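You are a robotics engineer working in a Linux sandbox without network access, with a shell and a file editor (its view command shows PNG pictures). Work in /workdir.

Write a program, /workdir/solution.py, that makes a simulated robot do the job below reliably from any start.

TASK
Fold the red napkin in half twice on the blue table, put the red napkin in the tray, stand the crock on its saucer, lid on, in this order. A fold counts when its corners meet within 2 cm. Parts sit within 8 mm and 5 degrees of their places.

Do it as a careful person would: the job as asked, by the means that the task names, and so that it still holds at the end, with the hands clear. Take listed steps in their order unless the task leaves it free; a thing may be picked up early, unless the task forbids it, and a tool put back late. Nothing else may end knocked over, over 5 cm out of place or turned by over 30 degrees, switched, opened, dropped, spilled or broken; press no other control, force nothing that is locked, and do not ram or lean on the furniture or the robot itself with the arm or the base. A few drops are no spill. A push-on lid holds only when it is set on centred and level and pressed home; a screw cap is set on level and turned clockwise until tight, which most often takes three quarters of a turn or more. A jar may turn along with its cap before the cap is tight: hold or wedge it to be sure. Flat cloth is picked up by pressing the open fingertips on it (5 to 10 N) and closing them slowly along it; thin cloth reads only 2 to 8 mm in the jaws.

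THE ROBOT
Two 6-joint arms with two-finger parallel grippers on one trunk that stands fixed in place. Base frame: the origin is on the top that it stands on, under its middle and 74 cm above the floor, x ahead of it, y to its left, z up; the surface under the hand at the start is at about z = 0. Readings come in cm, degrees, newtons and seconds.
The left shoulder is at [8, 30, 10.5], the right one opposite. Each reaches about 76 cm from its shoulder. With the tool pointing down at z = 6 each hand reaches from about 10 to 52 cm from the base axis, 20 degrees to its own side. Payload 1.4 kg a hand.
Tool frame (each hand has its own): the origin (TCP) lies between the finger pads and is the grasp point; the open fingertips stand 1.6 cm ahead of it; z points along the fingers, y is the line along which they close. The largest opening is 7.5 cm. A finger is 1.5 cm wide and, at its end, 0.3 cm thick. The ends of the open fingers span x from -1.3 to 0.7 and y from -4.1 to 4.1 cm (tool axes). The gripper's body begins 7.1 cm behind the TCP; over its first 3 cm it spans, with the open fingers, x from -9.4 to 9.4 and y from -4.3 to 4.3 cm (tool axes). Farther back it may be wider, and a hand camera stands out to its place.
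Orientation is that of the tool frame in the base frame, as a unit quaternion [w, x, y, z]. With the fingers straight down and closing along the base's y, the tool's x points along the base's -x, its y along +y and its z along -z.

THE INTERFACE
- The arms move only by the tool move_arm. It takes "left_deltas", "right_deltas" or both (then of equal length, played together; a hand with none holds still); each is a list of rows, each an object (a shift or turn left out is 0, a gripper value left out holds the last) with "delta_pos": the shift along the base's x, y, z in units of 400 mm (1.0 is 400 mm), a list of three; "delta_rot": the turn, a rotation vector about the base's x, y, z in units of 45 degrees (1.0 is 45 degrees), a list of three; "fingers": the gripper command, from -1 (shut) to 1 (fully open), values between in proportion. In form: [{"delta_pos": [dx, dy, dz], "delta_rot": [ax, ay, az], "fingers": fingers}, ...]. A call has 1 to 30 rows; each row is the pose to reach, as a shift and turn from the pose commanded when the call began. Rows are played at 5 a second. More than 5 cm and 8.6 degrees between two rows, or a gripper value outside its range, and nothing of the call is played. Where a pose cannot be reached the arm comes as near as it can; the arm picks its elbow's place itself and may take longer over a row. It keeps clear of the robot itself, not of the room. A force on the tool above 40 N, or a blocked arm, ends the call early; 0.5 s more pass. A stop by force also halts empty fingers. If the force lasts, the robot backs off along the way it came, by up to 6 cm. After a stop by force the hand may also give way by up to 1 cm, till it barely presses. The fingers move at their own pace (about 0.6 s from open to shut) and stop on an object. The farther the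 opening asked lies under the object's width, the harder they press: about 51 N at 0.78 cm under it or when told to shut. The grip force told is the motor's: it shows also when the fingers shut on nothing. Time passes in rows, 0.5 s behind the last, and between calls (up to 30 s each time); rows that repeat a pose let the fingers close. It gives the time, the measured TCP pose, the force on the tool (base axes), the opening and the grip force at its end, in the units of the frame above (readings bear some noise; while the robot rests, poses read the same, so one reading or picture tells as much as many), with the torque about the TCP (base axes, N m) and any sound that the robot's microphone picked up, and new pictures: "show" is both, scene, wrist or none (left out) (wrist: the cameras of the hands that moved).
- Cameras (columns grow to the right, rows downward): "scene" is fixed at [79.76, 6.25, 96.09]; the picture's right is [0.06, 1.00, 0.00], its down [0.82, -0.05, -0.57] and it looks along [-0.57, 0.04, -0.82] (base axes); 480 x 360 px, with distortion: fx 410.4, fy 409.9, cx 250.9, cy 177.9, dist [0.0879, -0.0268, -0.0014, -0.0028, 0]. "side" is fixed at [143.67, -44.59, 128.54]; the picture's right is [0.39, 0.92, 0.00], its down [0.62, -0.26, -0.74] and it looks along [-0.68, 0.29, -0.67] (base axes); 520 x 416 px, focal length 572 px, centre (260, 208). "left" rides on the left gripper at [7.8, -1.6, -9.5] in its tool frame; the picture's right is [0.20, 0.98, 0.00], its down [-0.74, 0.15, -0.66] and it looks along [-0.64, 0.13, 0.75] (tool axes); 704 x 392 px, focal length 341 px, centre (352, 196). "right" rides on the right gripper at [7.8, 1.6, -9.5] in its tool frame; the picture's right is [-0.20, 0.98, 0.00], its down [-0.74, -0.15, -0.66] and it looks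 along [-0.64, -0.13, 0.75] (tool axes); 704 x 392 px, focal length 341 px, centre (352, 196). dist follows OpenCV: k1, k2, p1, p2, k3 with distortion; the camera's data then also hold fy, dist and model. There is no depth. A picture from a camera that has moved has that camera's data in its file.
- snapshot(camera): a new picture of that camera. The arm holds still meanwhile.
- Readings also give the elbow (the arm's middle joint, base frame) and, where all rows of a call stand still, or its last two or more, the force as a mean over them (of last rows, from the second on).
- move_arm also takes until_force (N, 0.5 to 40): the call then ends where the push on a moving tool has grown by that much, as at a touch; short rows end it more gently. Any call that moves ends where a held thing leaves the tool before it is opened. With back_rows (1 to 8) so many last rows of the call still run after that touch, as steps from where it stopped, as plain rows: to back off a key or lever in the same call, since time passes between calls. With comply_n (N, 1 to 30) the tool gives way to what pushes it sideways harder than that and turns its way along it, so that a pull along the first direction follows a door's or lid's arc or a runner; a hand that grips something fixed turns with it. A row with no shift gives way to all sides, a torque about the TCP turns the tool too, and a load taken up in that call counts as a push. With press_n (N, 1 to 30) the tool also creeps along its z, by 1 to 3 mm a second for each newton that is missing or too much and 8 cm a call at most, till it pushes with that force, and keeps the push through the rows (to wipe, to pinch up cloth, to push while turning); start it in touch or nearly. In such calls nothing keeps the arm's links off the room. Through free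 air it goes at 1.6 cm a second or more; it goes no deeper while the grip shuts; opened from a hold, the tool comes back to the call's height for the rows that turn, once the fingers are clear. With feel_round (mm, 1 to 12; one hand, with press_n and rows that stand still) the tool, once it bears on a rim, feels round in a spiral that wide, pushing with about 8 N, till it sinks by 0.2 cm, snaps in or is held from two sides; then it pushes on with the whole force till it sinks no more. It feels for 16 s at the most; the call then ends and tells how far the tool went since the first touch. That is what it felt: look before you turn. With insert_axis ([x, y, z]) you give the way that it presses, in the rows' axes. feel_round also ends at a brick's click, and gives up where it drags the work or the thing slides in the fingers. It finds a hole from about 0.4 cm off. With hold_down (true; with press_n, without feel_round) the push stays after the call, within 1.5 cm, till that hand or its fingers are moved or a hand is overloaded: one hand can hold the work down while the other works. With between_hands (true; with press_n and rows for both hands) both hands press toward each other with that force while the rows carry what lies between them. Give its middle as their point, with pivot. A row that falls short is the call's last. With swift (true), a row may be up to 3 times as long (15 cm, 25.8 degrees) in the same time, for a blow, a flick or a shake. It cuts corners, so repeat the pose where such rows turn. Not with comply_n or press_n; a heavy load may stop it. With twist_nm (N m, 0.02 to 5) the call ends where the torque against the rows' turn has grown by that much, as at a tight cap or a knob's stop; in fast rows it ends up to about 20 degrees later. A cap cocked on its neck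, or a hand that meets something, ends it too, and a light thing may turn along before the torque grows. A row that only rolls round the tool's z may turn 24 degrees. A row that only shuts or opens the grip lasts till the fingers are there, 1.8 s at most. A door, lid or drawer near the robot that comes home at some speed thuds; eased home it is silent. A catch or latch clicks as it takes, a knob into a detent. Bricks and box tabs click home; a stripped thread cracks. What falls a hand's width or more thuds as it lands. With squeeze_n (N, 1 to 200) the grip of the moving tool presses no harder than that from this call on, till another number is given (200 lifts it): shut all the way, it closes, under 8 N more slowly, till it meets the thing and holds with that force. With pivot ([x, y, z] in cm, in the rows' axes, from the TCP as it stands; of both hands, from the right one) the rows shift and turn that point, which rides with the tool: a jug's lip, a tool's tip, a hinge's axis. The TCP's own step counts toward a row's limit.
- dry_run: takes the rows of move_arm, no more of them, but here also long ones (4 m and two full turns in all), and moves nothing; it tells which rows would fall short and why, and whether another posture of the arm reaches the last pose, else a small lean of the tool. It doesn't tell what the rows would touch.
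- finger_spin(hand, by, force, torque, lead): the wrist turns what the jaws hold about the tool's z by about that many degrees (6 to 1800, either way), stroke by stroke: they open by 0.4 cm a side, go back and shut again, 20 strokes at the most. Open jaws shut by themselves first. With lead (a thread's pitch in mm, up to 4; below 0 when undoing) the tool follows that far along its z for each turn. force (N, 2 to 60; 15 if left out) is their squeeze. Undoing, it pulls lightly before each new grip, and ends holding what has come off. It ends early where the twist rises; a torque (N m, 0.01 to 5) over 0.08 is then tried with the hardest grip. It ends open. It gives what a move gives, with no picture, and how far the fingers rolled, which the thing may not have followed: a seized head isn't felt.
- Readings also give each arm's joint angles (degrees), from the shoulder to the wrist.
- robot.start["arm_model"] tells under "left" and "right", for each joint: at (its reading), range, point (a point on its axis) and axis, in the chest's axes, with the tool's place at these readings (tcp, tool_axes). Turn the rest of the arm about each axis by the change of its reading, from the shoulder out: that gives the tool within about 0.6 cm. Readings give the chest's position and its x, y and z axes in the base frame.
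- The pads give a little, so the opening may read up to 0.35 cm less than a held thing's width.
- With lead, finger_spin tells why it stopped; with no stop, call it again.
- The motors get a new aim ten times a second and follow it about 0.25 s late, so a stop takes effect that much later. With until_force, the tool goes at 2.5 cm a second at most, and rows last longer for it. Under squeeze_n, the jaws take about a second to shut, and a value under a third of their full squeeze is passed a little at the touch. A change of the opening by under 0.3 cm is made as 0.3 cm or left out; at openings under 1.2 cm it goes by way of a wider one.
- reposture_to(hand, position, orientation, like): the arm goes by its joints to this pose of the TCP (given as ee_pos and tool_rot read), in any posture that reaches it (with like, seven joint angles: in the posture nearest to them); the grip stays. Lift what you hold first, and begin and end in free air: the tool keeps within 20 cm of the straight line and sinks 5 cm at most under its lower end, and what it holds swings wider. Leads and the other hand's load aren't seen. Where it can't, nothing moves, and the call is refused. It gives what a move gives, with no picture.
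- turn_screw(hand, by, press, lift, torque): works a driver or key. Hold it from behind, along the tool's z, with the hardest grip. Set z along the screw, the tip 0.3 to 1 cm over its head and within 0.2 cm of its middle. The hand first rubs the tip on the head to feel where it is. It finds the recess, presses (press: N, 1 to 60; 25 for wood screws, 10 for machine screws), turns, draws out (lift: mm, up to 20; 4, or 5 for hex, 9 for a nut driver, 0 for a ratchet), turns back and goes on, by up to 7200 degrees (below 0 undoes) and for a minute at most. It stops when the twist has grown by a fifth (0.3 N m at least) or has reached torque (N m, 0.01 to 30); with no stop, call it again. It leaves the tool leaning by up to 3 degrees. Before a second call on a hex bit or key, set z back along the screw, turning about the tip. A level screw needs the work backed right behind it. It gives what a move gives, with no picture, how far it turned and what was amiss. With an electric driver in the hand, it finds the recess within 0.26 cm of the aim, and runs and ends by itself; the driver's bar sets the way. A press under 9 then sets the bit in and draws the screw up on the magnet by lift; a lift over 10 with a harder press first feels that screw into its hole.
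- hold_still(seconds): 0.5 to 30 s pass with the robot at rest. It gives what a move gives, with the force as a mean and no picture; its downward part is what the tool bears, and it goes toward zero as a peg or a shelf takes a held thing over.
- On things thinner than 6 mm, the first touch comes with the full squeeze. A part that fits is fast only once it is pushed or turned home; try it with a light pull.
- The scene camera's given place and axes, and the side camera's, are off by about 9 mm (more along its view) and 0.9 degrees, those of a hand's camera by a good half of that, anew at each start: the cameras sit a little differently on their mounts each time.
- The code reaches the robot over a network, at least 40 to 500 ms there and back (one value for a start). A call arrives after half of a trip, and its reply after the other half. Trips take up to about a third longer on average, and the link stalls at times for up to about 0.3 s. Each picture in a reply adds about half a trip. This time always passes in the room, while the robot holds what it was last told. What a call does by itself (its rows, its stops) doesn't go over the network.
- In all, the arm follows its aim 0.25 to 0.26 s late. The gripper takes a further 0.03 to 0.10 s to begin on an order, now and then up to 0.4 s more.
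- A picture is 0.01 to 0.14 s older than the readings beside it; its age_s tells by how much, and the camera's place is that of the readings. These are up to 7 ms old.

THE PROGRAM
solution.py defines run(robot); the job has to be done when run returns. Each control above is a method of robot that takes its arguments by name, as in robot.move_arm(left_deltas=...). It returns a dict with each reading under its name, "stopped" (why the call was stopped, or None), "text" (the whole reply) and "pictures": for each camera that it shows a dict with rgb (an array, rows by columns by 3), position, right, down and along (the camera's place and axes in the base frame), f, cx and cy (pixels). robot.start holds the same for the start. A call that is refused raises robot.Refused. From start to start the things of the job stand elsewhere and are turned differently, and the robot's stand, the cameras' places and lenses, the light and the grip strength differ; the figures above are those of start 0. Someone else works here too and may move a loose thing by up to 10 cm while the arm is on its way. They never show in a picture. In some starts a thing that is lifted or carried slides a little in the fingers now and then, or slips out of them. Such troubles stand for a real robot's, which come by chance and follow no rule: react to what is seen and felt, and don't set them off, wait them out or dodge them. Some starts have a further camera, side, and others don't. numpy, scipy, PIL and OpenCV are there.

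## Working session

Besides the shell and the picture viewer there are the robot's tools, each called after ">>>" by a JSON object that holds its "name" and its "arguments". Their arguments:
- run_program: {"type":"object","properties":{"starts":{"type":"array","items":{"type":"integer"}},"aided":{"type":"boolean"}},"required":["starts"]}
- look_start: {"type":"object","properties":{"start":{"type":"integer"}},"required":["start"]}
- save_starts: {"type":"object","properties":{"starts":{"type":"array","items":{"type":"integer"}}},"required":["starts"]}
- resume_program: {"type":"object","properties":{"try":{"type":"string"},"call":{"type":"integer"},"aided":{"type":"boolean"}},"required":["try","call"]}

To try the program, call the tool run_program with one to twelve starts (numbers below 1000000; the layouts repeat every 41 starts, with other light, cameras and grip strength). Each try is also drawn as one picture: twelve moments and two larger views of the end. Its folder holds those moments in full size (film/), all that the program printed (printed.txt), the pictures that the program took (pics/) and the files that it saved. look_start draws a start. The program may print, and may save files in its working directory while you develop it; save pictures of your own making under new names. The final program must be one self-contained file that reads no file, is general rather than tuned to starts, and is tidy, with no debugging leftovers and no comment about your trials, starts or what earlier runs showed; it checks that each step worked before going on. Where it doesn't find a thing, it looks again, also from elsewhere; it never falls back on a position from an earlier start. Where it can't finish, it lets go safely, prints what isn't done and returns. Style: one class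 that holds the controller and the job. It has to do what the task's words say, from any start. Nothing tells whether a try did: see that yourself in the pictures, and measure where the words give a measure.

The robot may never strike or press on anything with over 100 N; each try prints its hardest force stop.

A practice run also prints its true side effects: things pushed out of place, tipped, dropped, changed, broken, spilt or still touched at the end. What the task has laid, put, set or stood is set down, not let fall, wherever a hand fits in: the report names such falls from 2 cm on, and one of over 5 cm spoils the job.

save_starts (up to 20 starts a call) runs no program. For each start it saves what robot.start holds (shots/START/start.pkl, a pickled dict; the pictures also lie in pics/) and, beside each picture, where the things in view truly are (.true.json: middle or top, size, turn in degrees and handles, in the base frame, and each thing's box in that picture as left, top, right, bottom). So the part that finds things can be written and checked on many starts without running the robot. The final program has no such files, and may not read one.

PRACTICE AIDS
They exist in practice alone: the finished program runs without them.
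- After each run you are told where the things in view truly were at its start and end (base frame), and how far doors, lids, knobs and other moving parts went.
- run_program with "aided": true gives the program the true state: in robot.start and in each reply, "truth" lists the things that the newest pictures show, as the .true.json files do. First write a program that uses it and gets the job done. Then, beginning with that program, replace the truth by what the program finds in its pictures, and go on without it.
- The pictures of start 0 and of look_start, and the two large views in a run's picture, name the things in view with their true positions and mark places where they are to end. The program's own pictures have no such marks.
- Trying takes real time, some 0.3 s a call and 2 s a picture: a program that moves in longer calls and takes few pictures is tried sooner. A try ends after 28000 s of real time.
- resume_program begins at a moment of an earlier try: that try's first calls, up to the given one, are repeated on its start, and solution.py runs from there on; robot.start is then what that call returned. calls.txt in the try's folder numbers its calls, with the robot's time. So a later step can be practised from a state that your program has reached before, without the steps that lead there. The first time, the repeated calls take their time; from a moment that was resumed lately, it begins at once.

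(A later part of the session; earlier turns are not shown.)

```bash
cd /workdir; cat dev/p1_geom.py dev/p4_base.py
```

```text
import math
from collections import namedtuple

import cv2
import numpy as np
from scipy import ndimage, optimize, spatial
from scipy.spatial.transform import Rotation

HANDS = ("left", "right")
OTHER = {"left": "right", "right": "left"}
MIRROR = {"left": np.ones(6), "right": np.array([-1.0, 1, 1, 1, -1, -1])}
UP = np.array([0.0, 0.0, 1.0])
DOWN = np.diag([-1.0, 1.0, -1.0])
BASE = {"left": np.array([6.0, 30.0]), "right": np.array([6.0, -30.0])}
# Balls that cover the gripper, its camera and its fingers (tool frame: x, y, z, radius).
GRIPPER = np.array([[-4.4, 0, -16.6, 5.5], [-4.4, 0, -10, 5.5], [3, 0, -12, 3], [9, 0, -11.5, 3],
                    [-2, 0, -4.5, 4.5], [0, 0, 0, 1.6]])
APART = 5.5  # least gap between the two arms
POLE = np.array([[0, 0, z, 5.0] for z in range(0, 80, 8)])


def vec(*a):
    return np.array(a, float)


def unit(v):
    v = np.asarray(v, float)
    return v / max(np.linalg.norm(v), 1e-9)


def turn(axis, degrees):
    return Rotation.from_rotvec(unit(axis) * math.radians(degrees)).as_matrix()


def rotvec(R):
    return Rotation.from_matrix(R).as_rotvec(degrees=True)


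def from_quat(q):
    return Rotation.from_quat([q[1], q[2], q[3], q[0]]).as_matrix()


def to_quat(R):
    q = Rotation.from_matrix(R).as_quat()
    return [float(q[3]), float(q[0]), float(q[1]), float(q[2])]


def heading(v):
    return math.degrees(math.atan2(v[1], v[0]))


def wrap(a, period=360.0):
    return (a + period / 2) % period - period / 2


def tool(yaw, lean=0.0, toward=None):
    """Tool frame turned by yaw about the vertical, its fingers leaning toward a heading."""
    toward = math.radians(yaw if toward is None else toward)
    return turn([math.sin(toward), -math.cos(toward), 0], lean) @ turn(UP, yaw) @ DOWN


def dipped(R, low):
    """The tool tilted so that its finger toward a level vector is the lower one, by as many degrees as that is long."""
    return turn(np.cross(UP, R[:, 1]), low[:2] @ R[:2, 1]) @ R


def aligned(x, z):
    """The tool frame with this x whose fingers point as nearly as can be along z."""
    x = unit(x)
    z = unit(z - (z @ x) * x)
    return np.column_stack([x, np.cross(z, x), z])


def joints(hand, p, R):
    """Base, shoulder, elbow, wrist pitch, wrist yaw and roll angles of a tool pose; out of reach, the arm is straight."""
    x, z = R[:, 0], R[:, 2]
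    w = p - 4.4 * x - 16.63 * z
    az = math.atan2(w[1] - BASE[hand][1], w[0] - BASE[hand][0])
    rad, lat = vec(math.cos(az), math.sin(az), 0), vec(-math.sin(az), math.cos(az), 0)
    pitch = math.atan2(z @ rad, z[2]) % (2 * math.pi)
    r = math.hypot(*(w[:2] - BASE[hand])) - 2.0 - 7.4 * math.sin(pitch)
    h = w[2] - 10.5 - 7.4 * math.cos(pitch)
    bend = math.acos(max(-1.0, min(1.0, (r * r + h * h - 26.4 ** 2 - 25.22 ** 2) / (2 * 26.4 * 25.22))))
    shoulder = math.atan2(r, h) - math.atan2(25.22 * math.sin(bend), 26.4 + 25.22 * math.cos(bend))
    elbow = bend + math.radians(13.76)
    x0 = math.cos(pitch) * rad - math.sin(pitch) * UP
    roll = math.atan2(x @ np.cross(z, x0), x @ x0)
    return np.degrees([az, shoulder, elbow, pitch - shoulder - elbow, math.asin(np.clip(z @ lat, -1, 1)), roll])


def forward(hand, q):
    """Tool pose at the angles that joints() gives."""
    az, shoulder, elbow, wrist, side, roll = np.radians(q)
    rad, lat = vec(math.cos(az), math.sin(az), 0), vec(-math.sin(az), math.cos(az), 0)
    link = lambda a: math.sin(a) * rad + math.cos(a) * UP
    pitch = shoulder + elbow + wrist
    w = vec(*BASE[hand], 10.5) + 2 * rad + 26.4 * link(shoulder)
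    w = w + 25.22 * link(shoulder + elbow - math.radians(13.76)) + 7.4 * link(pitch)
    z = math.cos(side) * link(pitch) + math.sin(side) * lat
    x0 = link(pitch + math.pi / 2)
    x = math.cos(roll) * x0 + math.sin(roll) * np.cross(z, x0)
    return w + 4.4 * x + 16.63 * z, np.column_stack([x, np.cross(z, x), z])


def slack(q):
    """Degrees between joint angles and their nearest limit."""
    return min(140 - abs(q[0]), q[1] + 35, 112 - q[1], q[2] - 30, 170 - q[2],
               87 - abs(q[3]), 85 - abs(q[4]), 117 - abs(q[5]))


def body(hand, q):
    """The arm as balls: rows of x, y, z and radius."""
    az, shoulder, elbow = np.radians(q[:3])
    rad = vec(math.cos(az), math.sin(az), 0)
    link = lambda a: math.sin(a) * rad + math.cos(a) * UP
    s = vec(*BASE[hand], 10.5) + 2 * rad
    e = s + 26.4 * link(shoulder)
    w = e + 25.22 * link(shoulder + elbow - math.radians(13.76))
    p, R = forward(hand, q)
    arm = [s, (s + e) / 2, e, (2 * e + w) / 3, (e + 2 * w) / 3, w]
    return np.vstack([np.c_[arm, np.full(6, 5.5)], np.c_[p + GRIPPER[:, :3] @ R.T, GRIPPER[:, 3]]])


def gap(a, b):
    """Least distance between two sets of balls."""
    return (np.linalg.norm(a[:, None, :3] - b[None, :, :3], axis=2) - a[:, None, 3] - b[None, :, 3]).min()


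def unhindered(hand, q):
    """Whether the arm, in this posture, keeps off its own base and the robot's pole."""
    balls = body(hand, q)
    return gap(balls[7:], np.vstack([balls[:2], [*BASE[hand], 4, 5]])) > 0.1 and gap(balls[2:], POLE) > 3.5


# ---------------------------------------------------------------- controller and job

class Unfinished(Exception):
    """A step of the job could not be done."""


REST = {"left": vec(20, -15, 65, 80, 0, 0), "right": vec(-20, -15, 65, 80, 0, 0)}
SWEEP = [vec(az, -10, 65, 82, 28 * way, 105 * way) for az, way in ((-10, -1), (30, 1), (70, -1), (-30, 1), (20, 0), (85, 1))]
HOME = joints("left", vec(39, 30, 11), DOWN)  # the posture at which the tool's place reads true
SPREAD = np.r_[0.4, 0.4, 0.4, 2.3, 1.3, 2.2, np.full(3, 0.38), np.full(3, 0.35), np.full(3, 0.17)]


class Job:
    def __init__(self, robot):
        self.robot = robot
        self.state = robot.start
        self.errors = {h: np.zeros(15) for h in HANDS}
        self.errors.update(scene=np.zeros(6), side=np.zeros(6))
        self.aim = {h: self.reading(h) for h in HANDS}
        self.jaws = {h: 7.5 for h in HANDS}
        self.adrift = set()  # hands whose aim is known only roughly, since a row fell short
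        self.holding = set()  # hands that have pinched the napkin and not let it go
        self.places = {}
        self.disturbed = False  # whether a thing has been moved since room for the napkin was chosen
        self.loose = None  # where the open corner of the folded napkin lies
        self.lookouts = {}

    # ------------------------------------------------------------ moving

    def reading(self, hand):
        return vec(*self.state[hand + "_ee_pos"]), from_quat(self.state[hand + "_tool_rot"])

    def angles(self, hand):
        return joints(hand, *self.reading(hand))

    def pose(self, hand):
        return self.true(hand, self.angles(hand))

    def shift(self, hand, e):
        return forward(hand, HOME)[0] - forward(hand, HOME + e[:6])[0] + e[12:]

    def true(self, hand, q, errors=None):
        """Where the tool truly is at these readings; the errors are of joints, camera mount and tool."""
        e = self.errors[hand] if errors is None else errors
        p, R = forward(hand, q + e[:6])
        return p + self.shift(hand, e), R

    def width(self, hand):
        return self.state[hand + "_width"]

    def posture(self, hand, p, R):
        """Joint readings that truly put the tool at p, turned as nearly to R as the arm reaches; or None."""
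        offsets = self.errors[hand][:6]
        p = p - self.shift(hand, self.errors[hand])
        axis = np.cross(vec(*(p[:2] - BASE[hand]), 0), UP)
        for extra in sorted(np.arange(-70, 125, 1.5), key=abs):
            leaning = turn(axis, extra) @ R
            q = joints(hand, p, leaning)
            for _ in range(3):
                if abs(q[5]) > 113:
                    leaning = turn(leaning[:, 2], math.copysign(112, q[5]) - q[5]) @ leaning
                    q = joints(hand, p, leaning)
            if slack(q - offsets) > 0 and unhindered(hand, q):
                return q - offsets
        return None

    def command(self, hand, p, R):
        q = self.posture(hand, p, R)
        if q is None:
            raise Unfinished("a place is out of reach")
        return q

    def exactly(self, hand, p, R, margin=1.0):
        """The arm's balls if it reaches this very pose, else None."""
        q = joints(hand, p - self.shift(hand, self.errors[hand]), R)
        if slack(q - self.errors[hand][:6]) > margin and unhindered(hand, q):
            return body(hand, q)
        return None

    def leeway(self, poses):
        """The least shift along x that brings all of these (hand, place, turn) into reach."""
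        for x in sorted(np.arange(-15, 15.1, 1.5), key=lambda x: abs(x - 0.1)):
            if all(self.posture(hand, p + (x, 0, 0), R) is not None for hand, p, R in poses):
                return vec(x, 0, 0)
        raise Unfinished("a place is out of reach")

    def within_reach(self, hand, p, R):
        """This pose of an empty hand, shifted along x as far as need be, or else with the tool upright."""
        try:
            return p + self.leeway([(hand, p, R)]), R
        except Unfinished:
            R = tool(heading(p[:2] - BASE[hand]))
            return p + self.leeway([(hand, p, R)]), R

    def play(self, tracks, jaws=None, rest=0, **options):
        """Send each hand through its joint angles, a row each; jaws gives openings in cm, one or one a row."""
        count = max(len(t) for t in tracks.values()) + rest
        for first in range(0, count, 30):
            rows, aim, widths = {}, {}, {}
            for hand, track in tracks.items():
                p0, R0 = self.aim[hand]
                opening = np.broadcast_to((jaws or {}).get(hand, self.jaws[hand]), count)
                rows[hand + "_deltas"] = []
                for k in range(first, min(count, first + 30)):
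                    p, R = aim[hand] = forward(hand, track[min(k, len(track) - 1)])
                    widths[hand] = float(opening[k])
                    rows[hand + "_deltas"].append({"delta_pos": ((p - p0) / 40).tolist(),
                                                   "delta_rot": (rotvec(R @ R0.T) / 45).tolist(),
                                                   "fingers": min(1.0, widths[hand] / 3.75 - 1)})
            try:
                self.state = self.robot.move_arm(**rows, **options)
            except self.robot.Refused as refusal:
                raise Unfinished(f"a move was refused ({refusal})") from refusal
            self.aim.update(aim)
            self.jaws.update(widths)
            if self.state["stopped"] or "out of reach" in self.state["text"]:
                for hand in tracks:
                    if self.state["stopped"] or "short by 0.0 cm" not in self.state["text"]:
                        self.aim[hand] = self.reading(hand)
                    else:
                        self.aim[hand] = self.aim[hand][0], self.reading(hand)[1]
                if not self.state["stopped"]:
                    self.adrift.update(tracks)
                return False
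        return True

    def thin(self, routes, step):
        """Rows along finely sampled joint routes, none longer than step cm or the matching turn."""
        def resampled(route, marks, way):
            return np.array([np.interp(marks, way, joint) for joint in np.transpose(route)]).T
        routes = {h: resampled(r, np.arange(2 * len(r) - 1) / 2, range(len(r))) for h, r in routes.items()}
        lengths = []
        for hand, route in routes.items():
            poses = [forward(hand, q) for q in route]
            lengths.append([max(np.linalg.norm(b[0] - a[0]) / step,
                                np.linalg.norm(rotvec(b[1] @ a[1].T)) / max(7.5, 1.65 * step))
                            for a, b in zip(poses, poses[1:])])
        way = np.r_[0, np.cumsum(np.max(lengths, axis=0) + 1e-6)]
        marks = np.linspace(0, way[-1], math.ceil(way[-1]) + 1)[1:]
        return {h: resampled(r, marks, way) for h, r in routes.items()}

    def aimed(self, hand):
        return joints(hand, *self.aim[hand])

    def route(self, hand, goal):
        """Joint angles on the way to these, with the hand kept up."""
        route = np.linspace(self.aimed(hand), goal, 21)
        floor = min(forward(hand, route[0])[0][2], forward(hand, goal)[0][2], 14)
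        for q in route[1:-1]:
            while forward(hand, q)[0][2] < floor and q[1] > -30:
                q[1] -= 1
        return route

    def swing(self, goals, jaws=None, step=8.0, **options):
        """Go by the joints to these angles, with empty hands; by way of their rest if the arms would come close."""
        left, right = (self.route(h, goals.get(h, self.aimed(h)))[2:-2:2] for h in HANDS)
        idle = [h for h in HANDS if h not in self.holding]
        if idle and min(gap(body("left", a), body("right", b)) for a, b in zip(left, right)) < APART - 1:
            self.play(self.thin({h: self.route(h, REST[h]) for h in idle}, step), swift=True)
        return self.play(self.thin({h: self.route(h, q) for h, q in goals.items()}, step), jaws, swift=step > 4.6, **options)

    def rest(self, *hands):
        """Take empty hands out of the way."""
        if any(np.abs(self.aimed(h) - REST[h]).max() > 0.1 for h in hands):
            self.swing({h: REST[h] for h in hands})
        for hand in self.adrift.intersection(hands):
            p, R = self.aim[hand] = forward(hand, REST[hand])
            self.state = self.robot.reposture_to(hand=hand, position=p.tolist(), orientation=to_quat(R),
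                                                 like=self.state[hand + "_joint angles"])
            self.adrift.remove(hand)

    def glide(self, ways, jaws=None, step=4.0, **options):
        """Take each hand in straight lines through its list of true poses."""
        routes = {}
        for hand, way in ways.items():
            way = [self.true(hand, self.aimed(hand))] + list(way)
            route = [self.aimed(hand)]
            for (p0, R0), (p1, R1) in zip(way, way[1:]):
                spin = rotvec(R1 @ R0.T)
                for s in np.linspace(0, 1, 9)[1:]:
                    R = Rotation.from_rotvec(spin * s, degrees=True).as_matrix() @ R0
                    q = self.posture(hand, p0 + (p1 - p0) * s, R)
                    route.append(route[-1] if q is None else q)
            routes[hand] = route
        return self.play(self.thin(routes, step), jaws, **options)

    def settle(self, goals, within=0.15, tries=3):
        """Take out what the soft joints lag behind these true poses."""
        for _ in range(tries):
            tracks = {}
            for hand, (p, R) in goals.items():
                q = self.posture(hand, p, R)
                if q is not None and np.linalg.norm(self.pose(hand)[0] - p) > within:
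                    tracks[hand] = [self.aimed(hand) + np.clip(q - self.angles(hand), -2, 2)]
                    tracks[hand][0][3] = min(tracks[hand][0][3], 87.0)
            if not tracks or not self.play(tracks):
                break

    def hold(self, jaws, rows=1, **options):
        return self.play({h: [self.aimed(h)] * rows for h in jaws}, jaws, **options)

    # ------------------------------------------------------------ seeing

    def placed(self, view, errors=None):
        """The view with its camera where it truly was."""
        e = self.errors[view["name"]] if errors is None else errors
        if view["name"] in HANDS:
            p, R = self.true(view["name"], view["q"], e)
            at, axes = self.mount(view["name"], e)
            return dict(view, at=p + R @ at, axes=axes @ R.T)
        spin = Rotation.from_rotvec(e[3:], degrees=True).as_matrix()
        return dict(view, at=view["given"][0] + e[:3], axes=view["given"][1] @ spin.T)

    def mount(self, hand, errors=None):
        e = self.errors[hand] if errors is None else errors
        return CAMERA_AT[hand] + e[6:9], CAMERA_AXES[hand] @ Rotation.from_rotvec(e[9:12], degrees=True).as_matrix().T

    def view(self, name, picture):
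        rgb = np.asarray(picture["rgb"])
        smooth = cv2.GaussianBlur(rgb.astype(np.float32), (0, 0), 0.8)
        view = {"name": name, "rgb": rgb, "f": picture["f"], "fy": picture.get("fy", picture["f"]),
                "cx": picture["cx"], "cy": picture["cy"], "dist": picture.get("dist"),
                "given": (vec(*picture["position"]), np.array([picture["right"], picture["down"], picture["along"]])),
                "tints": tints(rgb), "warm": smooth[..., 0] - smooth[..., 2], "free": np.ones(rgb.shape[:2], np.uint8)}
        view["is"] = materials(view["tints"])
        if name in HANDS:
            view["q"], view["width"] = self.angles(name), self.width(name)
            view["free"] = unhidden(*self.mount(name), view["width"], 7 if self.errors[name].any() else 20)
        return self.placed(view)

    def look(self, name):
        return self.view(name, self.robot.snapshot(camera=name)["pictures"][name])

    def lookout_table(self, hand):
        """Random postures at base angle 0 from which the hand camera looks downward."""
        if hand not in self.lookouts:
            rng = np.random.default_rng(0)
            rows = []
            for q in rng.uniform([0, -28, 32, 55, -55, -112], [0, 65, 125, 82, 55, 112], (4000, 6)):
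                p, R = forward(hand, q)
                at, axes = p + R @ CAMERA_AT[hand], CAMERA_AXES[hand] @ R.T
                if p[2] > 13 and at[2] > 17 and axes[2, 2] < -0.45 and p[0] > 16:
                    rows.append((q, at - vec(*BASE[hand], 0), axes, p[2]))
            self.lookouts[hand] = [np.array(column) for column in zip(*rows)]
        return self.lookouts[hand]

    def lookout(self, hand, points, width, unlike=(), other=None, above=13):
        """Joint angles from which the hand camera shows these points best."""
        qs, at, axes, height = self.lookout_table(hand)
        free = unhidden(*self.mount(hand), width, 18)
        free[:14], free[-14:], free[:, :14], free[:, -14:] = 0, 0, 0, 0
        local = points[::1 + len(points) // 24] - vec(*BASE[hand], 0)
        ranked = []
        for az in np.clip(heading(local.mean(0)) + np.arange(-30, 31, 10), -95, 95):
            sight = (local @ turn(UP, az))[None] - at[:, None]
            d = sight @ axes.transpose(0, 2, 1)
            uv = (vec(352, 196) + 340.7 * d[..., :2] / np.maximum(d[..., 2:], 0.5)).astype(int)
            seen = free[np.clip(uv[..., 1], 0, 391), np.clip(uv[..., 0], 0, 703)]
            far = np.linalg.norm(sight, axis=2)
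            merit = (seen * np.minimum(1, 30 / far) * (sight[..., 2] / far) ** 2).mean(1) * seen.mean(1) ** 2
            q = qs + vec(az, 0, 0, 0, 0, 0)
            score = merit * np.exp(-np.abs(q - self.aimed(hand)).max(1) / 400) * (height > above)
            for used in unlike:
                score = score * step_up(np.abs(q - used).max(1), 0, 110)
            ranked += [(score[i], q[i]) for i in np.argsort(-score)[:40]]
        others = body(OTHER[hand], self.aimed(OTHER[hand]) if other is None else other)
        for score, q in sorted(ranked, key=lambda r: -r[0]):
            way = np.linspace(q, self.aimed(hand), 7)[:5]
            if all(gap(body(hand, on_way), others) > APART + 1 and unhindered(hand, on_way) for on_way in way):
                return q - self.errors[hand][:6]
        return REST[hand]

    # ------------------------------------------------------------ finding the things, and the arms' errors

    def visit(self, goals, width=7.5):
        """Pictures from the hand cameras at these joint angles."""
        self.swing(goals, {h: width for h in goals}, step=9.0, rest=1)
        return [self.look(h) for h in goals]

    def find_things(self, views):
        taken = []
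        for name, room in (("tray", 15), ("saucer", 8), ("lid", 7), ("crock", 7), ("napkin", 0)):
            self.places[name] = spot(views, name, taken)
            if self.places[name] is not None:
                taken.append((self.places[name], room))
        return len(taken) == 5

    def survey(self):
        """Find every thing, and fit the errors of joints and cameras to the things' outlines."""
        views = [self.view(n, p) for n, p in self.state["pictures"].items()]
        self.glide({h: [(self.pose(h)[0] + 5 * UP, turn(self.pose(h)[1][:, 1], -15) @ self.pose(h)[1])] for h in HANDS})
        for k, posture in enumerate(SWEEP):
            views += self.visit({h: posture * MIRROR[h] for h in HANDS})
            if k in (1, 2):
                views += [self.look(n) for n in ("scene", "side") if n in self.robot.start["pictures"]]
            if k and self.find_things(views):
                break
        else:
            raise Unfinished("not found: " + ", ".join(n for n, p in self.places.items() if p is None))
        self.calibrate(views, (30, 14, 7))
        used = {h: [v["q"] for v in views if v["name"] == h] for h in HANDS}
        for k in range(4):
            goals = {}
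            for hand in HANDS:
                near = sorted(STUFF, key=lambda n: np.linalg.norm(self.places[n][:2] - BASE[hand]))
                near = [n for n in near if np.linalg.norm(self.places[n][:2] - BASE[hand]) < 48] or near[:1]
                name = near[k % len(near)]
                goals[hand] = self.lookout(hand, outline(name, self.places[name])[::4], 7.5, used[hand][1:],
                                           goals.get(OTHER[hand], REST[OTHER[hand]]))
                used[hand].append(goals[hand])
            views += self.visit(goals)
        self.calibrate(views, (14, 7, 4))
        self.inside = table_top([self.placed(v) for v in views])

    def spotted(self, views, name):
        """A thing's rough place in these pictures, away from the other things; or None."""
        others = [n for n in STUFF if n != name and name != "napkin"]
        return spot(views, name, [(self.places[n], 15 if n == "tray" else 4) for n in others])

    def search(self, name):
        """Look round the table for a thing whose place is not known any more."""
        self.rest(*HANDS)
        views = [self.look("scene")]
        for posture in SWEEP:
            views += self.visit({h: posture * MIRROR[h] for h in HANDS}, 0.0)
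            found = self.spotted(views, name)
            if found is not None:
                self.places[name] = found
                return
        raise Unfinished(f"the {name} is not to be seen")

    def watch(self, view, names=STUFF):
        """Follow the rigid things that a picture of the scene shows away from their places; which they are."""
        moved = []
        for name in names:
            found = measure([view], name, self.places[name])
            rough = self.spotted([view], name) if found is None else None
            found = found if rough is None else measure([view], name, rough)
            if found is not None and 1.5 < np.linalg.norm((found - self.places[name])[:2]) < 13:
                self.places[name] = found
                moved.append(name)
        self.disturbed |= bool(moved)
        return moved

    def calibrate(self, views, reaches):
        """Least squares over the errors of arms and cameras and the places of the rigid things."""
        names = list(self.errors) + list(STUFF)
        value = lambda n: self.errors[n] if n in self.errors else self.places[n]
        ends = np.cumsum([len(value(n)) for n in names])
        part = {n: np.arange(end - len(value(n)), end) for n, end in zip(names, ends)}
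        x = np.concatenate([value(n) for n in names])
        mean, spread = x.copy(), np.full(len(x), 3.0)
        for n in self.errors:
            mean[part[n]], spread[part[n]] = 0, SPREAD if n in HANDS else 0.6
        spread[[part[n][2] for n in RIMS]] = 0.01
        tips = {(h, side): [] for h in HANDS for side in (-1, 1)}
        for view in views:
            if view["name"] in HANDS and view["width"] > 7.3:
                for side, uv in view.setdefault("tips", fingertips(view)).items():
                    tips[view["name"], side].append(uv)

        def tip_misfit(hand, side, uv):
            def misfit(x):
                at, axes = self.mount(hand, x[part[hand]])
                return (project(dict(HAND_LENS, at=at, axes=axes), tip_point(side, 7.5))[0] - uv) / 1.2
            return misfit, part[hand][6:12], 99.0, 1.0

        def rim_misfit(view, reach):
            now = self.placed(view, x[part[view["name"]]])
            seen = {n: rim_edges(now, n, x[part[n]], reach if view["name"] in HANDS else reach / 2) for n in STUFF}
            seen = {n: s for n, s in seen.items() if len(s[0]) > 7}

            def misfit(x):
                now = self.placed(view, x[part[view["name"]]])
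                return np.concatenate([((project(now, outline(n, x[part[n]])[k])[0] - uv) * normal).sum(1)
                                       for n, (k, uv, normal) in seen.items()])
            count = sum(len(s[0]) for s in seen.values())
            noise = 1.5 if view["name"] in HANDS else 0.7
            return misfit, np.concatenate([part[n] for n in [view["name"], *seen]]), reach / 3, \
                min(1, 10 / count) / noise ** 2 if count else 0

        for reach in reaches:
            terms = [tip_misfit(h, side, np.median(uv, axis=0)) for (h, side), uv in tips.items() if uv]
            terms += [t for t in (rim_misfit(v, reach) for v in views) if t[3]]
            slopes = [np.transpose([(f(x + 0.01 * (np.arange(len(x)) == i)) - f(x)) * 100 for i in used])
                      for f, used, _, _ in terms]
            for _ in range(6):
                H, g = np.diag(spread ** -2), (x - mean) / spread ** 2
                for (f, used, scale, weight), J in zip(terms, slopes):
                    r = f(x)
                    w = weight / (1 + (r / scale) ** 2)
                    H[np.ix_(used, used)] += J.T @ (J * w[:, None])
                    g[used] += J.T @ (w * r)
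                x = x - np.linalg.solve(H, g)
        for n in names:
            value(n)[:] = x[part[n]]
```

```bash
cd /workdir; cat dev/p5_spread.py
```

```text
    # ------------------------------------------------------------ room on the table

    def clearance(self, xy, things=STUFF):
        """Level distance from points to the nearest of these things or part of the robot's stand."""
        gaps = [distance_to(n, self.places[n], xy) for n in things] + [np.linalg.norm(xy, axis=-1) - 6]
        for hand in HANDS:
            local = np.abs(xy - BASE[hand]) - (4.5, 10)
            gaps.append(np.linalg.norm(np.maximum(local, 0), axis=-1) + np.minimum(local.max(-1), 0))
        return np.min(gaps, axis=0)

    def room(self, things):
        """The coarse map's points, and their distance from these things and the table's edge."""
        xy = plane(MAP_ORIGIN, MAP_STEP, MAP_SHAPE, 0)[..., :2]
        room = np.minimum(self.clearance(xy, things), self.inside + 1.5)
        return xy, np.where((self.inside > -1) & (xy[..., 0] > 0), room, -50).astype(np.float32)

    def margin(self, xy):
        """How far the outermost of these points lies inside the table's edge."""
        return sample(self.inside, (np.reshape(xy, (-1, 2)) - MAP_ORIGIN)[:, ::-1] / MAP_STEP + 0.5, -1).min()

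    def best_zone(self, things):
        """Merit, middle and turn of the best square among these things on which to lay the napkin out."""
        xy, room = self.room(things)
        grid = (np.indices((91, 91)) - 45.0).transpose(1, 2, 0) * MAP_STEP
        best = (-np.inf,)
        for angle in range(-50, 51, 5):
            axes = turn(UP, angle)[:2, :2]
            score = cv2.erode(room, (np.abs(grid @ axes).max(2) <= SIDE / 2).astype(np.uint8))
            score = np.minimum(score, 4) + 2 * np.minimum(score, 0)
            for hand, side in zip(HANDS, (1, -1)):
                near, far = (np.linalg.norm(xy + axes @ (u, 14 * side) - BASE[hand], axis=2) for u in (-14, 14))
                score = score - 0.1 * np.maximum(far - 46, 0) - 0.7 * np.maximum(np.maximum(near, far) - 57, 0)
                score = score - 0.25 * np.maximum(18 - near, 0)
                arm = xy + axes @ (-14, 14 * side) - BASE[hand]
                along = np.clip(-(arm @ BASE[hand]) / (arm ** 2).sum(2).clip(1), 0, 1)
                score = score - 0.4 * np.maximum(16 - np.linalg.norm(BASE[hand] + along[..., None] * arm, axis=2), 0)
            best = max(best, (score.max() - abs(angle) / 15, *xy[np.unravel_index(score.argmax(), score.shape)], angle))
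        return best

    def plan_zone(self):
        """Choose that square; the things that have to make way for it."""
        options = []
        for movable in ((), ("lid",), ("crock",), ("lid", "crock")):
            merit, *zone = self.best_zone([n for n in STUFF if n not in movable])
            options.append((merit - 4 * len(movable), zone, movable))
            if max(options)[0] > 3 - 4 * max(1, len(movable)):
                break
        merit, zone, movable = max(options)
        self.middle, self.axes = vec(*zone[:2], 0), turn(UP, zone[2])
        self.near = min(HANDS, key=lambda h: np.linalg.norm(self.middle[:2] - BASE[h]))
        self.far = OTHER[self.near]
        return movable

    def at(self, ahead, aside, z, hand):
        """A point given from the middle of that square; aside counts toward this hand's side."""
        return self.middle + self.axes @ vec(ahead, aside if hand == "left" else -aside, z)

    # ------------------------------------------------------------ handling cloth

    def hidden(self, camera):
        """Balls of the arms that stand between a camera and the table."""
        return [ball for h in HANDS for ball in body(h, self.angles(h) + self.errors[h][:6])[:6 if h == camera else None]
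                if h != camera or ball[2] < 15]

    def map_napkin(self, hands, guess, matters=None, sharp=3.2):
        """Picture the napkin, which should lie about a ring of points, till its outline is known where it matters."""
        points = plane(guess.mean(0)[:2] - CELL * CELLS / 2, CELL, (CELLS, CELLS), guess[0, 2])
        evidence = np.zeros((2, CELLS, CELLS))
        used = {h: [] for h in hands}
        wanted = guess
        for k in range(4):
            hand = min(hands, key=lambda h: np.linalg.norm(wanted.mean(0)[:2] - BASE[h]) + 12 * len(used[h]))
            used[hand].append(self.lookout(hand, wanted, 0.0, used[hand]))
            views = self.visit({hand: used[hand][-1]}, 0.0)
            if not k:
                views.append(self.look("scene"))
                self.watch(views[-1])
            for view in views:
                evidence = np.maximum(evidence, cloth_evidence(view, points, self.hidden(view["name"])))
            mask = silhouette(*evidence)
            if mask.sum() * CELL ** 2 > 30:
                edge = cv2.morphologyEx(mask, cv2.MORPH_GRADIENT, np.ones((7, 7), np.uint8)) > 0
                wanted = points[edge & (evidence.max(0) < sharp)]
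                wanted = wanted[matters(wanted[:, :2])] if matters else wanted
                if len(wanted) < 40:
                    break
        if mask.sum() * CELL ** 2 <= 30:
            raise Unfinished("the napkin is not to be seen")
        self.places["napkin"] = points[mask > 0].mean(0)
        return shape_of(points[..., :2], mask)

    def stance(self, hand, point, across, opening, other=None, askew=90, roll=0, overhang=-0.3):
        """The tool's turn for a pinch at a point, closing as nearly along a direction as it can; or None."""
        others = body(OTHER[hand], self.aimed(OTHER[hand]) if other is None else other)
        crockery = np.array([[*self.places["crock"][:2], 2, 6.5], [*self.places["lid"][:2], 0, 4.5]])
        options = []
        for step in range(0, 360, 10):
            yaw, off = heading(across) + 90 + step, abs(wrap(step, 180))
            fingers = point + np.outer((-1, 1), turn(UP, yaw)[:2, 1]) * opening / 2
            room = min(self.clearance(fingers, RIMS).min() - 1, self.margin(fingers) + overhang,
                       np.abs(distance_to("tray", self.places["tray"], fingers)).min() - 0.4)
            cost = off / 20 + abs(wrap(yaw - heading(point - BASE[hand]) - roll)) / 100 + 3 * max(0, 1.0 - room)
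            if off <= askew and room > 0.3:
                options += [(cost + abs(lean) / 15, yaw, lean) for lean in range(-30, 41, 5)]
        for cost, yaw, lean in sorted(options):
            R = tool(yaw, lean)
            low, high = (self.exactly(hand, vec(*point, z) - 1.6 * R[:, 2], R) for z in (-1, 4))
            if low is not None and high is not None and gap(low, others) > APART and gap(low[6:-1], crockery) > 0.5:
                return R
        return None

    def edge_grip(self, hand, edge, way, opening, layers=1, **options):
        """The grip with one finger on the cloth and one on the table beside its edge; or None."""
        point = edge + opening / 4 * way
        R = self.stance(hand, point, way, opening, **options)
        return None if R is None else Grip(point, dipped(R, -6.5 * (layers + 2 * math.hypot(*R[:2, 2])) / opening * way), way)

    def both(self, grip):
        """Grips for the two hands at once, by a function of a hand and the other's posture; or None."""
        grips, other = {}, REST[self.near]
        for hand in (self.far, self.near):
            grips[hand] = grip(hand, other)
            if grips[hand] is None:
                return None
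            other = self.command(hand, vec(*grips[hand].point, 1.5), grips[hand].turn)
        return grips

    def nudge(self, shifts, step=2.5, **options):
        """Shift the hands' aims, keeping what settle() has made up for."""
        ways = {}
        for hand, shift in shifts.items():
            p, R = self.true(hand, self.aimed(hand))
            ways[hand] = [(p + shift, R)]
        return self.glide(ways, step=step, **options)

    def tip(self, hand):
        p, R = self.pose(hand)
        return p + 1.6 * R[:, 2]

    def level(self, xy):
        """Height of what lies under a point: the table or the tray's floor."""
        return 0.6 if distance_to("tray", self.places["tray"], xy[:2]) < 0 else 0.0

    def press(self, grips, opening, within=0.3):
        """Set the fingertips down at each hand's point and turn, and press; how far they were sent below the touch."""
        # A leaning finger touches with its edge and slides ahead; the arm gives, which raises the finger farther from its base.
        touch = {h: vec(*(xy - 1.5 * R[:2, 2]), self.level(xy) + 0.5 * abs(R[2, 0])) for h, (xy, R, _) in grips.items()}
        turns = {h: dipped(R, 1.1 * unit(xy - BASE[h])) for h, (xy, R, _) in grips.items()}
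        above = lambda z: {h: (touch[h] + z * UP - 1.6 * R[:, 2], R) for h, R in turns.items()}
        self.swing({h: self.command(h, *self.within_reach(h, *pose)) for h, pose in above(9).items()}, {h: opening for h in grips})
        self.glide({h: [pose] for h, pose in above(2.5).items()}, step=3.0)
        self.settle(above(2.5), within, tries=2)
        if any(np.linalg.norm((self.tip(h) - touch[h])[:2]) > 1.2 for h in grips):
            self.nudge({h: 7 * UP for h in grips})
            raise Unfinished("a hand did not get to the napkin")
        depth = {h: 0.3 + 0.024 * np.linalg.norm(grip.point - BASE[h]) for h, grip in grips.items()}
        self.nudge({h: (touch[h][2] - depth[h] - self.tip(h)[2]) * UP for h in grips}, step=0.8)
        more = {h: min(0.7, (10 - self.state[h + "_force"][2]) / 8) for h in grips if self.state[h + "_force"][2] < 7}
        if more:
            self.nudge({h: -d * UP for h, d in more.items()})
        return {h: d + more.get(h, 0) for h, d in depth.items()}

    def slide(self, grips, widths, share=0.5):
        """Take the pressed fingers through these openings while the one farther into the cloth stays; where that one is."""
        tracks, spots = {}, {}
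        for hand, grip in grips.items():
            p, R = self.true(hand, self.aimed(hand))
            inner = R[:, 1] * np.sign(R[:2, 1] @ grip.way) * (1, 1, 0)
            spots[hand] = self.tip(hand) + self.jaws[hand] / 2 * inner
            q, tracks[hand] = self.aimed(hand), []
            for width in widths:
                ahead = self.posture(hand, p + share * (self.jaws[hand] - width) * inner, R)
                q = q if ahead is None or np.abs(ahead - q).max() > 6.5 else ahead
                tracks[hand].append(q)
        self.play(tracks, {h: widths for h in grips})
        return spots

    def pinch(self, grips, opening, within=0.3):
        """Press the open fingertips on the cloth, shut them slowly and lift a little; where the cloth was taken."""
        depth = self.press(grips, opening, within)
        self.holding.update(grips)
        spots = self.slide(grips, np.r_[np.linspace(opening, 1.3, math.ceil((opening - 1.3) / 1.1) + 1)[1:], 0, 0, 0])
        self.nudge({h: vec(*grip.way, 2.5 + depth[h]) for h, grip in grips.items()})
        return spots

    def holds(self, hand):
        return self.jaws[hand] == 0 and self.width(hand) > 0.04

    def let_go(self, hands, opening=4.0):
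        """Open, draw the fingers back and make sure that no cloth has stayed on them."""
        low = {h: self.pose(h) for h in hands}
        ways = {h: [(p - 4 * R[:, 2] + z * UP, R) for z in (0, 5)] for h, (p, R) in low.items()}
        self.holding.difference_update(hands)
        for attempt in range(4):
            self.hold({h: opening for h in hands})
            self.glide({h: [self.within_reach(h, *pose) for pose in ways[h]] for h in hands}, step=3.0)
            self.hold({h: 0 for h in hands})
            hands = [h for h in hands if self.holds(h)]
            if not hands:
                return
            self.glide({h: [(low[h][0] + UP, low[h][1])] for h in hands}, step=3.0)
            opening = (1.5, 7.5, 4.0, 4.0)[attempt]
        raise Unfinished("the napkin clings to a finger")

    def carry(self, ways, step=4.0, rest=0):
        """Take the fingertips that hold the napkin through these points, each with the tool's turn if the arm reaches so."""
        poses = {h: [] for h in ways}
        for stop in zip(*ways.values()):
            shift = self.leeway([(h, p - 1.6 * R[:, 2], R) for h, (p, R) in zip(ways, stop)])
            for hand, (p, R) in zip(ways, stop):
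                R = self.true(hand, self.command(hand, p + shift - 1.6 * R[:, 2], R))[1]
                poses[hand].append((p + shift - 1.6 * R[:, 2], R))
        self.glide(poses, step=step, rest=rest)
        if self.state["stopped"] or not all(map(self.holds, ways)):
            raise Unfinished("the napkin slipped out of the fingers")

    def radial(self, hand, p, lean=15):
        return tool(heading(p[:2] - BASE[hand]), lean)

    def put_down(self):
        """Lower whatever the hands may still hold of the napkin onto the table, and clear them."""
        hands = sorted(self.holding)
        idle = [h for h in HANDS if h not in hands]
        if idle:
            self.nudge({h: max(0.1, 10 - self.tip(h)[2]) * UP for h in idle})
            self.rest(*idle)
        if hands:
            if max(self.tip(h)[2] for h in hands) > 7:
                ends = {h: self.at(-5, 11, 3, h) for h in hands}
                self.glide({h: [(p + 1.6 * UP, self.radial(h, p))] for h, p in ends.items()})
            self.let_go(hands)

    # ------------------------------------------------------------ laying the napkin out

    def take(self, hand, shape, merit, inset=0.0, **options):
        """Pinch the napkin at, or so far inside, the best tip of its outline that can be got at; where it is held."""
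        for opening, layers in ((4.0, 1), (5.0, 1.8), (6.0, 2.5), (4.5, 0.7)):
            score = merit(shape.rim) + 6 * pointed(shape)
            for _ in range(12):
                tip = shape.rim[score.argmax()]
                way = inward(shape, tip)
                grip = self.edge_grip(hand, tip + inset * way, way, opening, 0 if inset else layers, **options)
                if grip:
                    break
                score[np.linalg.norm(shape.rim - tip, axis=1) < 3] -= 100
            else:
                break
            spot = self.pinch({hand: grip}, opening)[hand]
            if self.width(hand) > 0.11:
                return spot
            self.let_go([hand])
            shape = self.map_napkin([hand], ring(tip, 8, 0.3), lambda xy: np.linalg.norm(xy - tip, axis=1) < 9)
        raise Unfinished("the napkin could not be pinched")

    def stretch(self, middle, turns, span):
        """Draw the hands apart until the cloth between them is taut; the span at which it is."""
        while True:
            self.carry({h: [(middle + self.axes[:, 1] * side * span / 2, turns[h])] for h, side in zip(HANDS, (1, -1))}, rest=1)
            got = (self.tip("left") - self.tip("right")) @ self.axes[:, 1]
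            if span - got > 2.5 or span > 39.5:
                return got
            span += 4.5

    def lay_out(self, square=False):
        """Lift the napkin with both hands and lay it on the table toward the robot.

        If they hold two neighbouring corners squarely, the tools turn with the cloth, so that its edge stays straight.
        """
        def pair(ahead, z, span):
            edge = max(12, span / 2)
            return {self.far: self.at(ahead, edge, z, self.far), self.near: self.at(ahead, edge - span, z, self.far)}

        def turns(slope):
            if not square:
                return {h: self.radial(h, self.at(-5, 12, 0, h)) for h in HANDS}
            down, across = turn(self.axes[:, 1], slope) @ self.axes[:, 0], {h: self.middle - self.at(0, 1, 0, h) for h in HANDS}
            return {h: aligned(sense[h] * (across[h] - down), -UP) for h in HANDS}

        def through(*stops, **options):
            self.carry({h: [(pair(ahead, z, span)[h], turns(slope)[h]) for ahead, z, slope in stops] for h in HANDS}, **options)
        tips = {h: self.tip(h) for h in HANDS}
        sense = {h: np.sign(self.pose(h)[1][:, 0] @ (tips[OTHER[h]] - tips[h])) for h in HANDS}
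        span = np.linalg.norm((tips["left"] - tips["right"])[:2])
        raised = pair(4, 33, span - 2)
        self.carry({h: [(vec(*(0.96 * tips[h] + 0.04 * tips[OTHER[h]])[:2], 16), self.pose(h)[1]), (raised[h], turns(90)[h])]
                    for h in HANDS})
        span = self.stretch(sum(raised.values()) / 2, turns(90), span + 2) + 0.3
        deep, low = (29, 1.5) if span < 33 else (25, 3.5)
        first, last = deep - 5, -13.5
        while np.linalg.norm(pair(first, 0, span)[self.far][:2] - BASE[self.far]) > 71:
            first -= 1
        last += max(0, self.leeway([(h, p + 1.6 * UP, turns(0)[h]) for h, p in pair(last, low, span).items()])[0])
        through((first, deep + 3, 90), rest=3)
        # Unless it is to stay, the far side is drawn in further, to where it is easily pinched.
        rise = 0 if square else 2 * max(0, last + deep - 11)
        through((first - 3, deep - 1, 80), (last + 9, 8 + rise / 2, 40), (last, low + rise, 0), (last, low, 0), step=3.0)

    def lift_heap(self, hand, shape):
        """Take the napkin by a part that sticks out or, if it is folded, by its top layer, and let it hang."""
        def merit(rim):
            cramped = 3 * np.maximum(4 - np.abs(self.clearance(rim)), 0)
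            reach = np.linalg.norm(rim - BASE[hand], axis=1)
            return np.linalg.norm(rim - rim.mean(0), axis=1) - cramped - np.maximum(np.abs(reach - 36) - 16, 0)
        self.rest(OTHER[hand])
        loose, self.loose = self.loose, None
        if loose is None:
            here = self.take(hand, shape, merit)
        else:
            here = self.take(hand, shape, lambda rim: -np.linalg.norm(rim - loose, axis=1), inset=2.8)
        self.carry({hand: [(vec(*(0.8 * here + 0.2 * self.middle)[:2], 30), self.radial(hand, here))]})

    def draw_out(self, shape):
        """Let the heap hang from one hand and trail it on the table; the other hand takes the corner that hung lowest."""
        near, far = self.near, self.far
        if np.linalg.norm(shape.rim - BASE[near], axis=1).min() > 50:
            self.lift_heap(far, shape)
            self.carry({far: [(p, self.radial(far, self.middle)) for p in (self.at(0, 12, 42, far), self.at(0, -3, 4, far))]})
            self.let_go([far])
            self.rest(far)
            shape = self.map_napkin([near], ring(self.middle, 12, 0.3))
        self.lift_heap(near, shape)
        top, end = self.at(2, 24, 40, far), self.at(-4, -20, 9, far)
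        self.carry({near: [(p, self.radial(near, top)) for p in (self.at(2, 10, 45, far), top)]}, rest=3)
        self.carry({near: [(end, tool(0.6 * heading(top - end) + 0.4 * heading(end[:2] - BASE[near]), 25))]})
        way = unit((top - end)[:2])
        shape = self.map_napkin([far], ring(self.at(0, 5, 0, far), 9, 0.3), lambda xy: (xy - end[:2]) @ way > 12)
        self.take(far, shape, lambda rim: rim @ way)

    def take_next(self, shape, way):
        """With the free hand take the corner, one side's length from the held one, that lies farthest along a way."""
        held = self.tip(self.far)[:2]

        def merit(rim):
            return rim @ way - 3 * np.maximum(np.abs(np.linalg.norm(rim - held, axis=1) - 26.5) - 5, 0)
        self.take(self.near, shape, merit)

    def side_corners(self, shape, ks):
        """The tips of the outline at two corners, if they are a side's length apart with straight cloth between; else None."""
        box = corners(shape, self.axes[:, 0])
        a, b = box[list(ks)]
        along = unit(a - b)
        edge = shape.rim[np.abs((shape.rim - a) @ (-along[1], along[0])) < 8]
        if abs(np.linalg.norm(a - b) - SIDE) < 2.5 and blunt(shape, (a, b)).max() < 2.8 and ragged(edge, box) < 2 and shape.area > 550:
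            return {"left": nearest(shape.rim, a), "right": nearest(shape.rim, b)}
        return None

    def open_out(self):
        """Lay the napkin out from both hands, going from corner to corner till it hangs by one of its sides."""
        ahead = self.axes[:2, 0]
        for again in (True, True, True, False):
            self.lay_out()
            self.let_go([self.near])
            held = self.tip(self.far)[:2]
            shape = self.map_napkin([self.near], ring(self.at(6, 0, 0, self.far), 15, 0.3), lambda xy: (xy - held) @ ahead > 10)
            if not again or self.side_corners(shape, FAR):
                break
            self.take_next(shape, ahead)
        self.let_go([self.far])

    def side_grips(self, shape, tips):
        """Grips on two neighbouring corners, rolled so that the tools can turn with the cloth; or None."""
        return self.both(lambda h, other: self.edge_grip(h, tips[h], inward(shape, tips[h]), self.OPENING,
                                                         other=other, askew=50, roll=self.roll(h)))

    def roll(self, hand):
        return math.copysign(90, (self.at(0, 14, 0, hand)[:2] - BASE[hand]) @ self.axes[:2, 1])

    def take_side(self, grips):
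        """Take two neighbouring corners, one with each hand; where they are held."""
        spots = self.pinch(grips, self.OPENING, within=0.2)
        for hand in [h for h in HANDS if self.width(h) <= 0.11]:
            self.let_go([hand])
            point = grips[hand].point
            shape = self.map_napkin([hand], ring(point, 8, 0.3), lambda xy: np.linalg.norm(xy - point, axis=1) < 9)
            spots[hand] = self.take(hand, shape, lambda rim: -np.linalg.norm(rim - point, axis=1), roll=self.roll(hand))
        return spots

    def stroke(self, grips):
        """One finger of each hand holds the cloth down while the other slides out toward its edge."""
        self.rest(*[h for h in HANDS if h not in grips])
        depth = self.press(grips, 1.3)
        self.slide(grips, np.linspace(1.3, 7.0, 6)[1:], share=0.65)
        self.nudge({h: (6 + depth[h]) * UP for h in grips})

    def smooth(self, box, ks):
        """Stroke these corners flat, two at once if the hands reach."""
        def grip(hand, k, other):
            corner = box[k] + 0.7 * diagonal(box, k)
            for angle in (0, 20, -20, 40, -40):
                way = turn(UP, angle)[:2, :2] @ diagonal(box, k)
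                R = self.stance(hand, corner + 0.5 * way, way, 6.0, other, askew=10, overhang=9)
                if R is not None and self.margin(corner + 3.3 * way) > 0.8:
                    return Grip(corner + 3.5 * way, dipped(R, 1.8 * way), way)
            return None
        grips = len(ks) == 2 and self.both(lambda h, other: grip(h, ks[HANDS.index(h)], other))
        if grips:
            return self.stroke(grips)
        for k in ks:
            for hand in sorted(HANDS, key=lambda h: abs(np.linalg.norm(box[k] - BASE[h]) - 36)):
                found = grip(hand, k, REST[OTHER[hand]])
                if found:
                    self.stroke({hand: found})
                    break

    def lies_ready(self, shape, box):
        """Whether the napkin lies flat, with its far corners on the table and in reach."""
        reach = max(np.linalg.norm(box[k] - BASE[h]) for h, k in zip(HANDS, FAR))
        return np.abs(sides(box) - SIDE).max() < 1.5 and blunt(shape, box).max() < 2.6 and ragged(shape.rim, box) < 1.6 \
            and self.margin([box[k] + 2.5 * diagonal(box, k) for k in FAR]) > 0 and reach < 71

    def spread(self):
        """Lay the napkin out flat; its corners then, and grips on the near two."""
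        guess, order, strokes = ring(self.places["napkin"], 11, 0.3), [FAR, NEAR], 0
        for _ in range(16):
            shape = self.map_napkin(HANDS, guess)
            if self.disturbed:
                self.make_room()
                continue
            box, guess = corners(shape, self.axes[:, 0]), ring(self.middle, 19, 0.3)
            tips = {ks: self.side_corners(shape, ks) for ks in order}
            grips = {ks: tips[ks] and self.side_grips(shape, tips[ks]) for ks in order}
            if grips[NEAR] and self.lies_ready(shape, box):
                curled = blunt(shape, box) > vec(0.6, 1.2, 1.2, 0.6) + (0, 0.4, 9)[strokes]
                if not curled.any():
                    return box, grips[NEAR]
                for ks in (FAR, NEAR):
                    self.smooth(box, [k for k in ks if curled[k]])
                strokes += 1
                continue
            strokes = 0
            if any(grips.values()):
                order.sort(key=lambda ks: not grips[ks])
                self.take_side(grips[order[0]])
                self.lay_out(square=True)
                self.let_go(HANDS, 3.0)
                order.reverse()
                continue
            if shape.area > 650:
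                across = unit((self.at(0, -1, 0, self.far) - self.middle)[:2])
                self.rest(self.near)
                self.take(self.far, shape, lambda rim: rim @ (0.5 * self.axes[:2, 0] - across))
                self.take_next(shape, across)
            else:
                self.draw_out(shape)
            self.open_out()
            order = [FAR, NEAR]
        raise Unfinished("the napkin would not lie flat")
```

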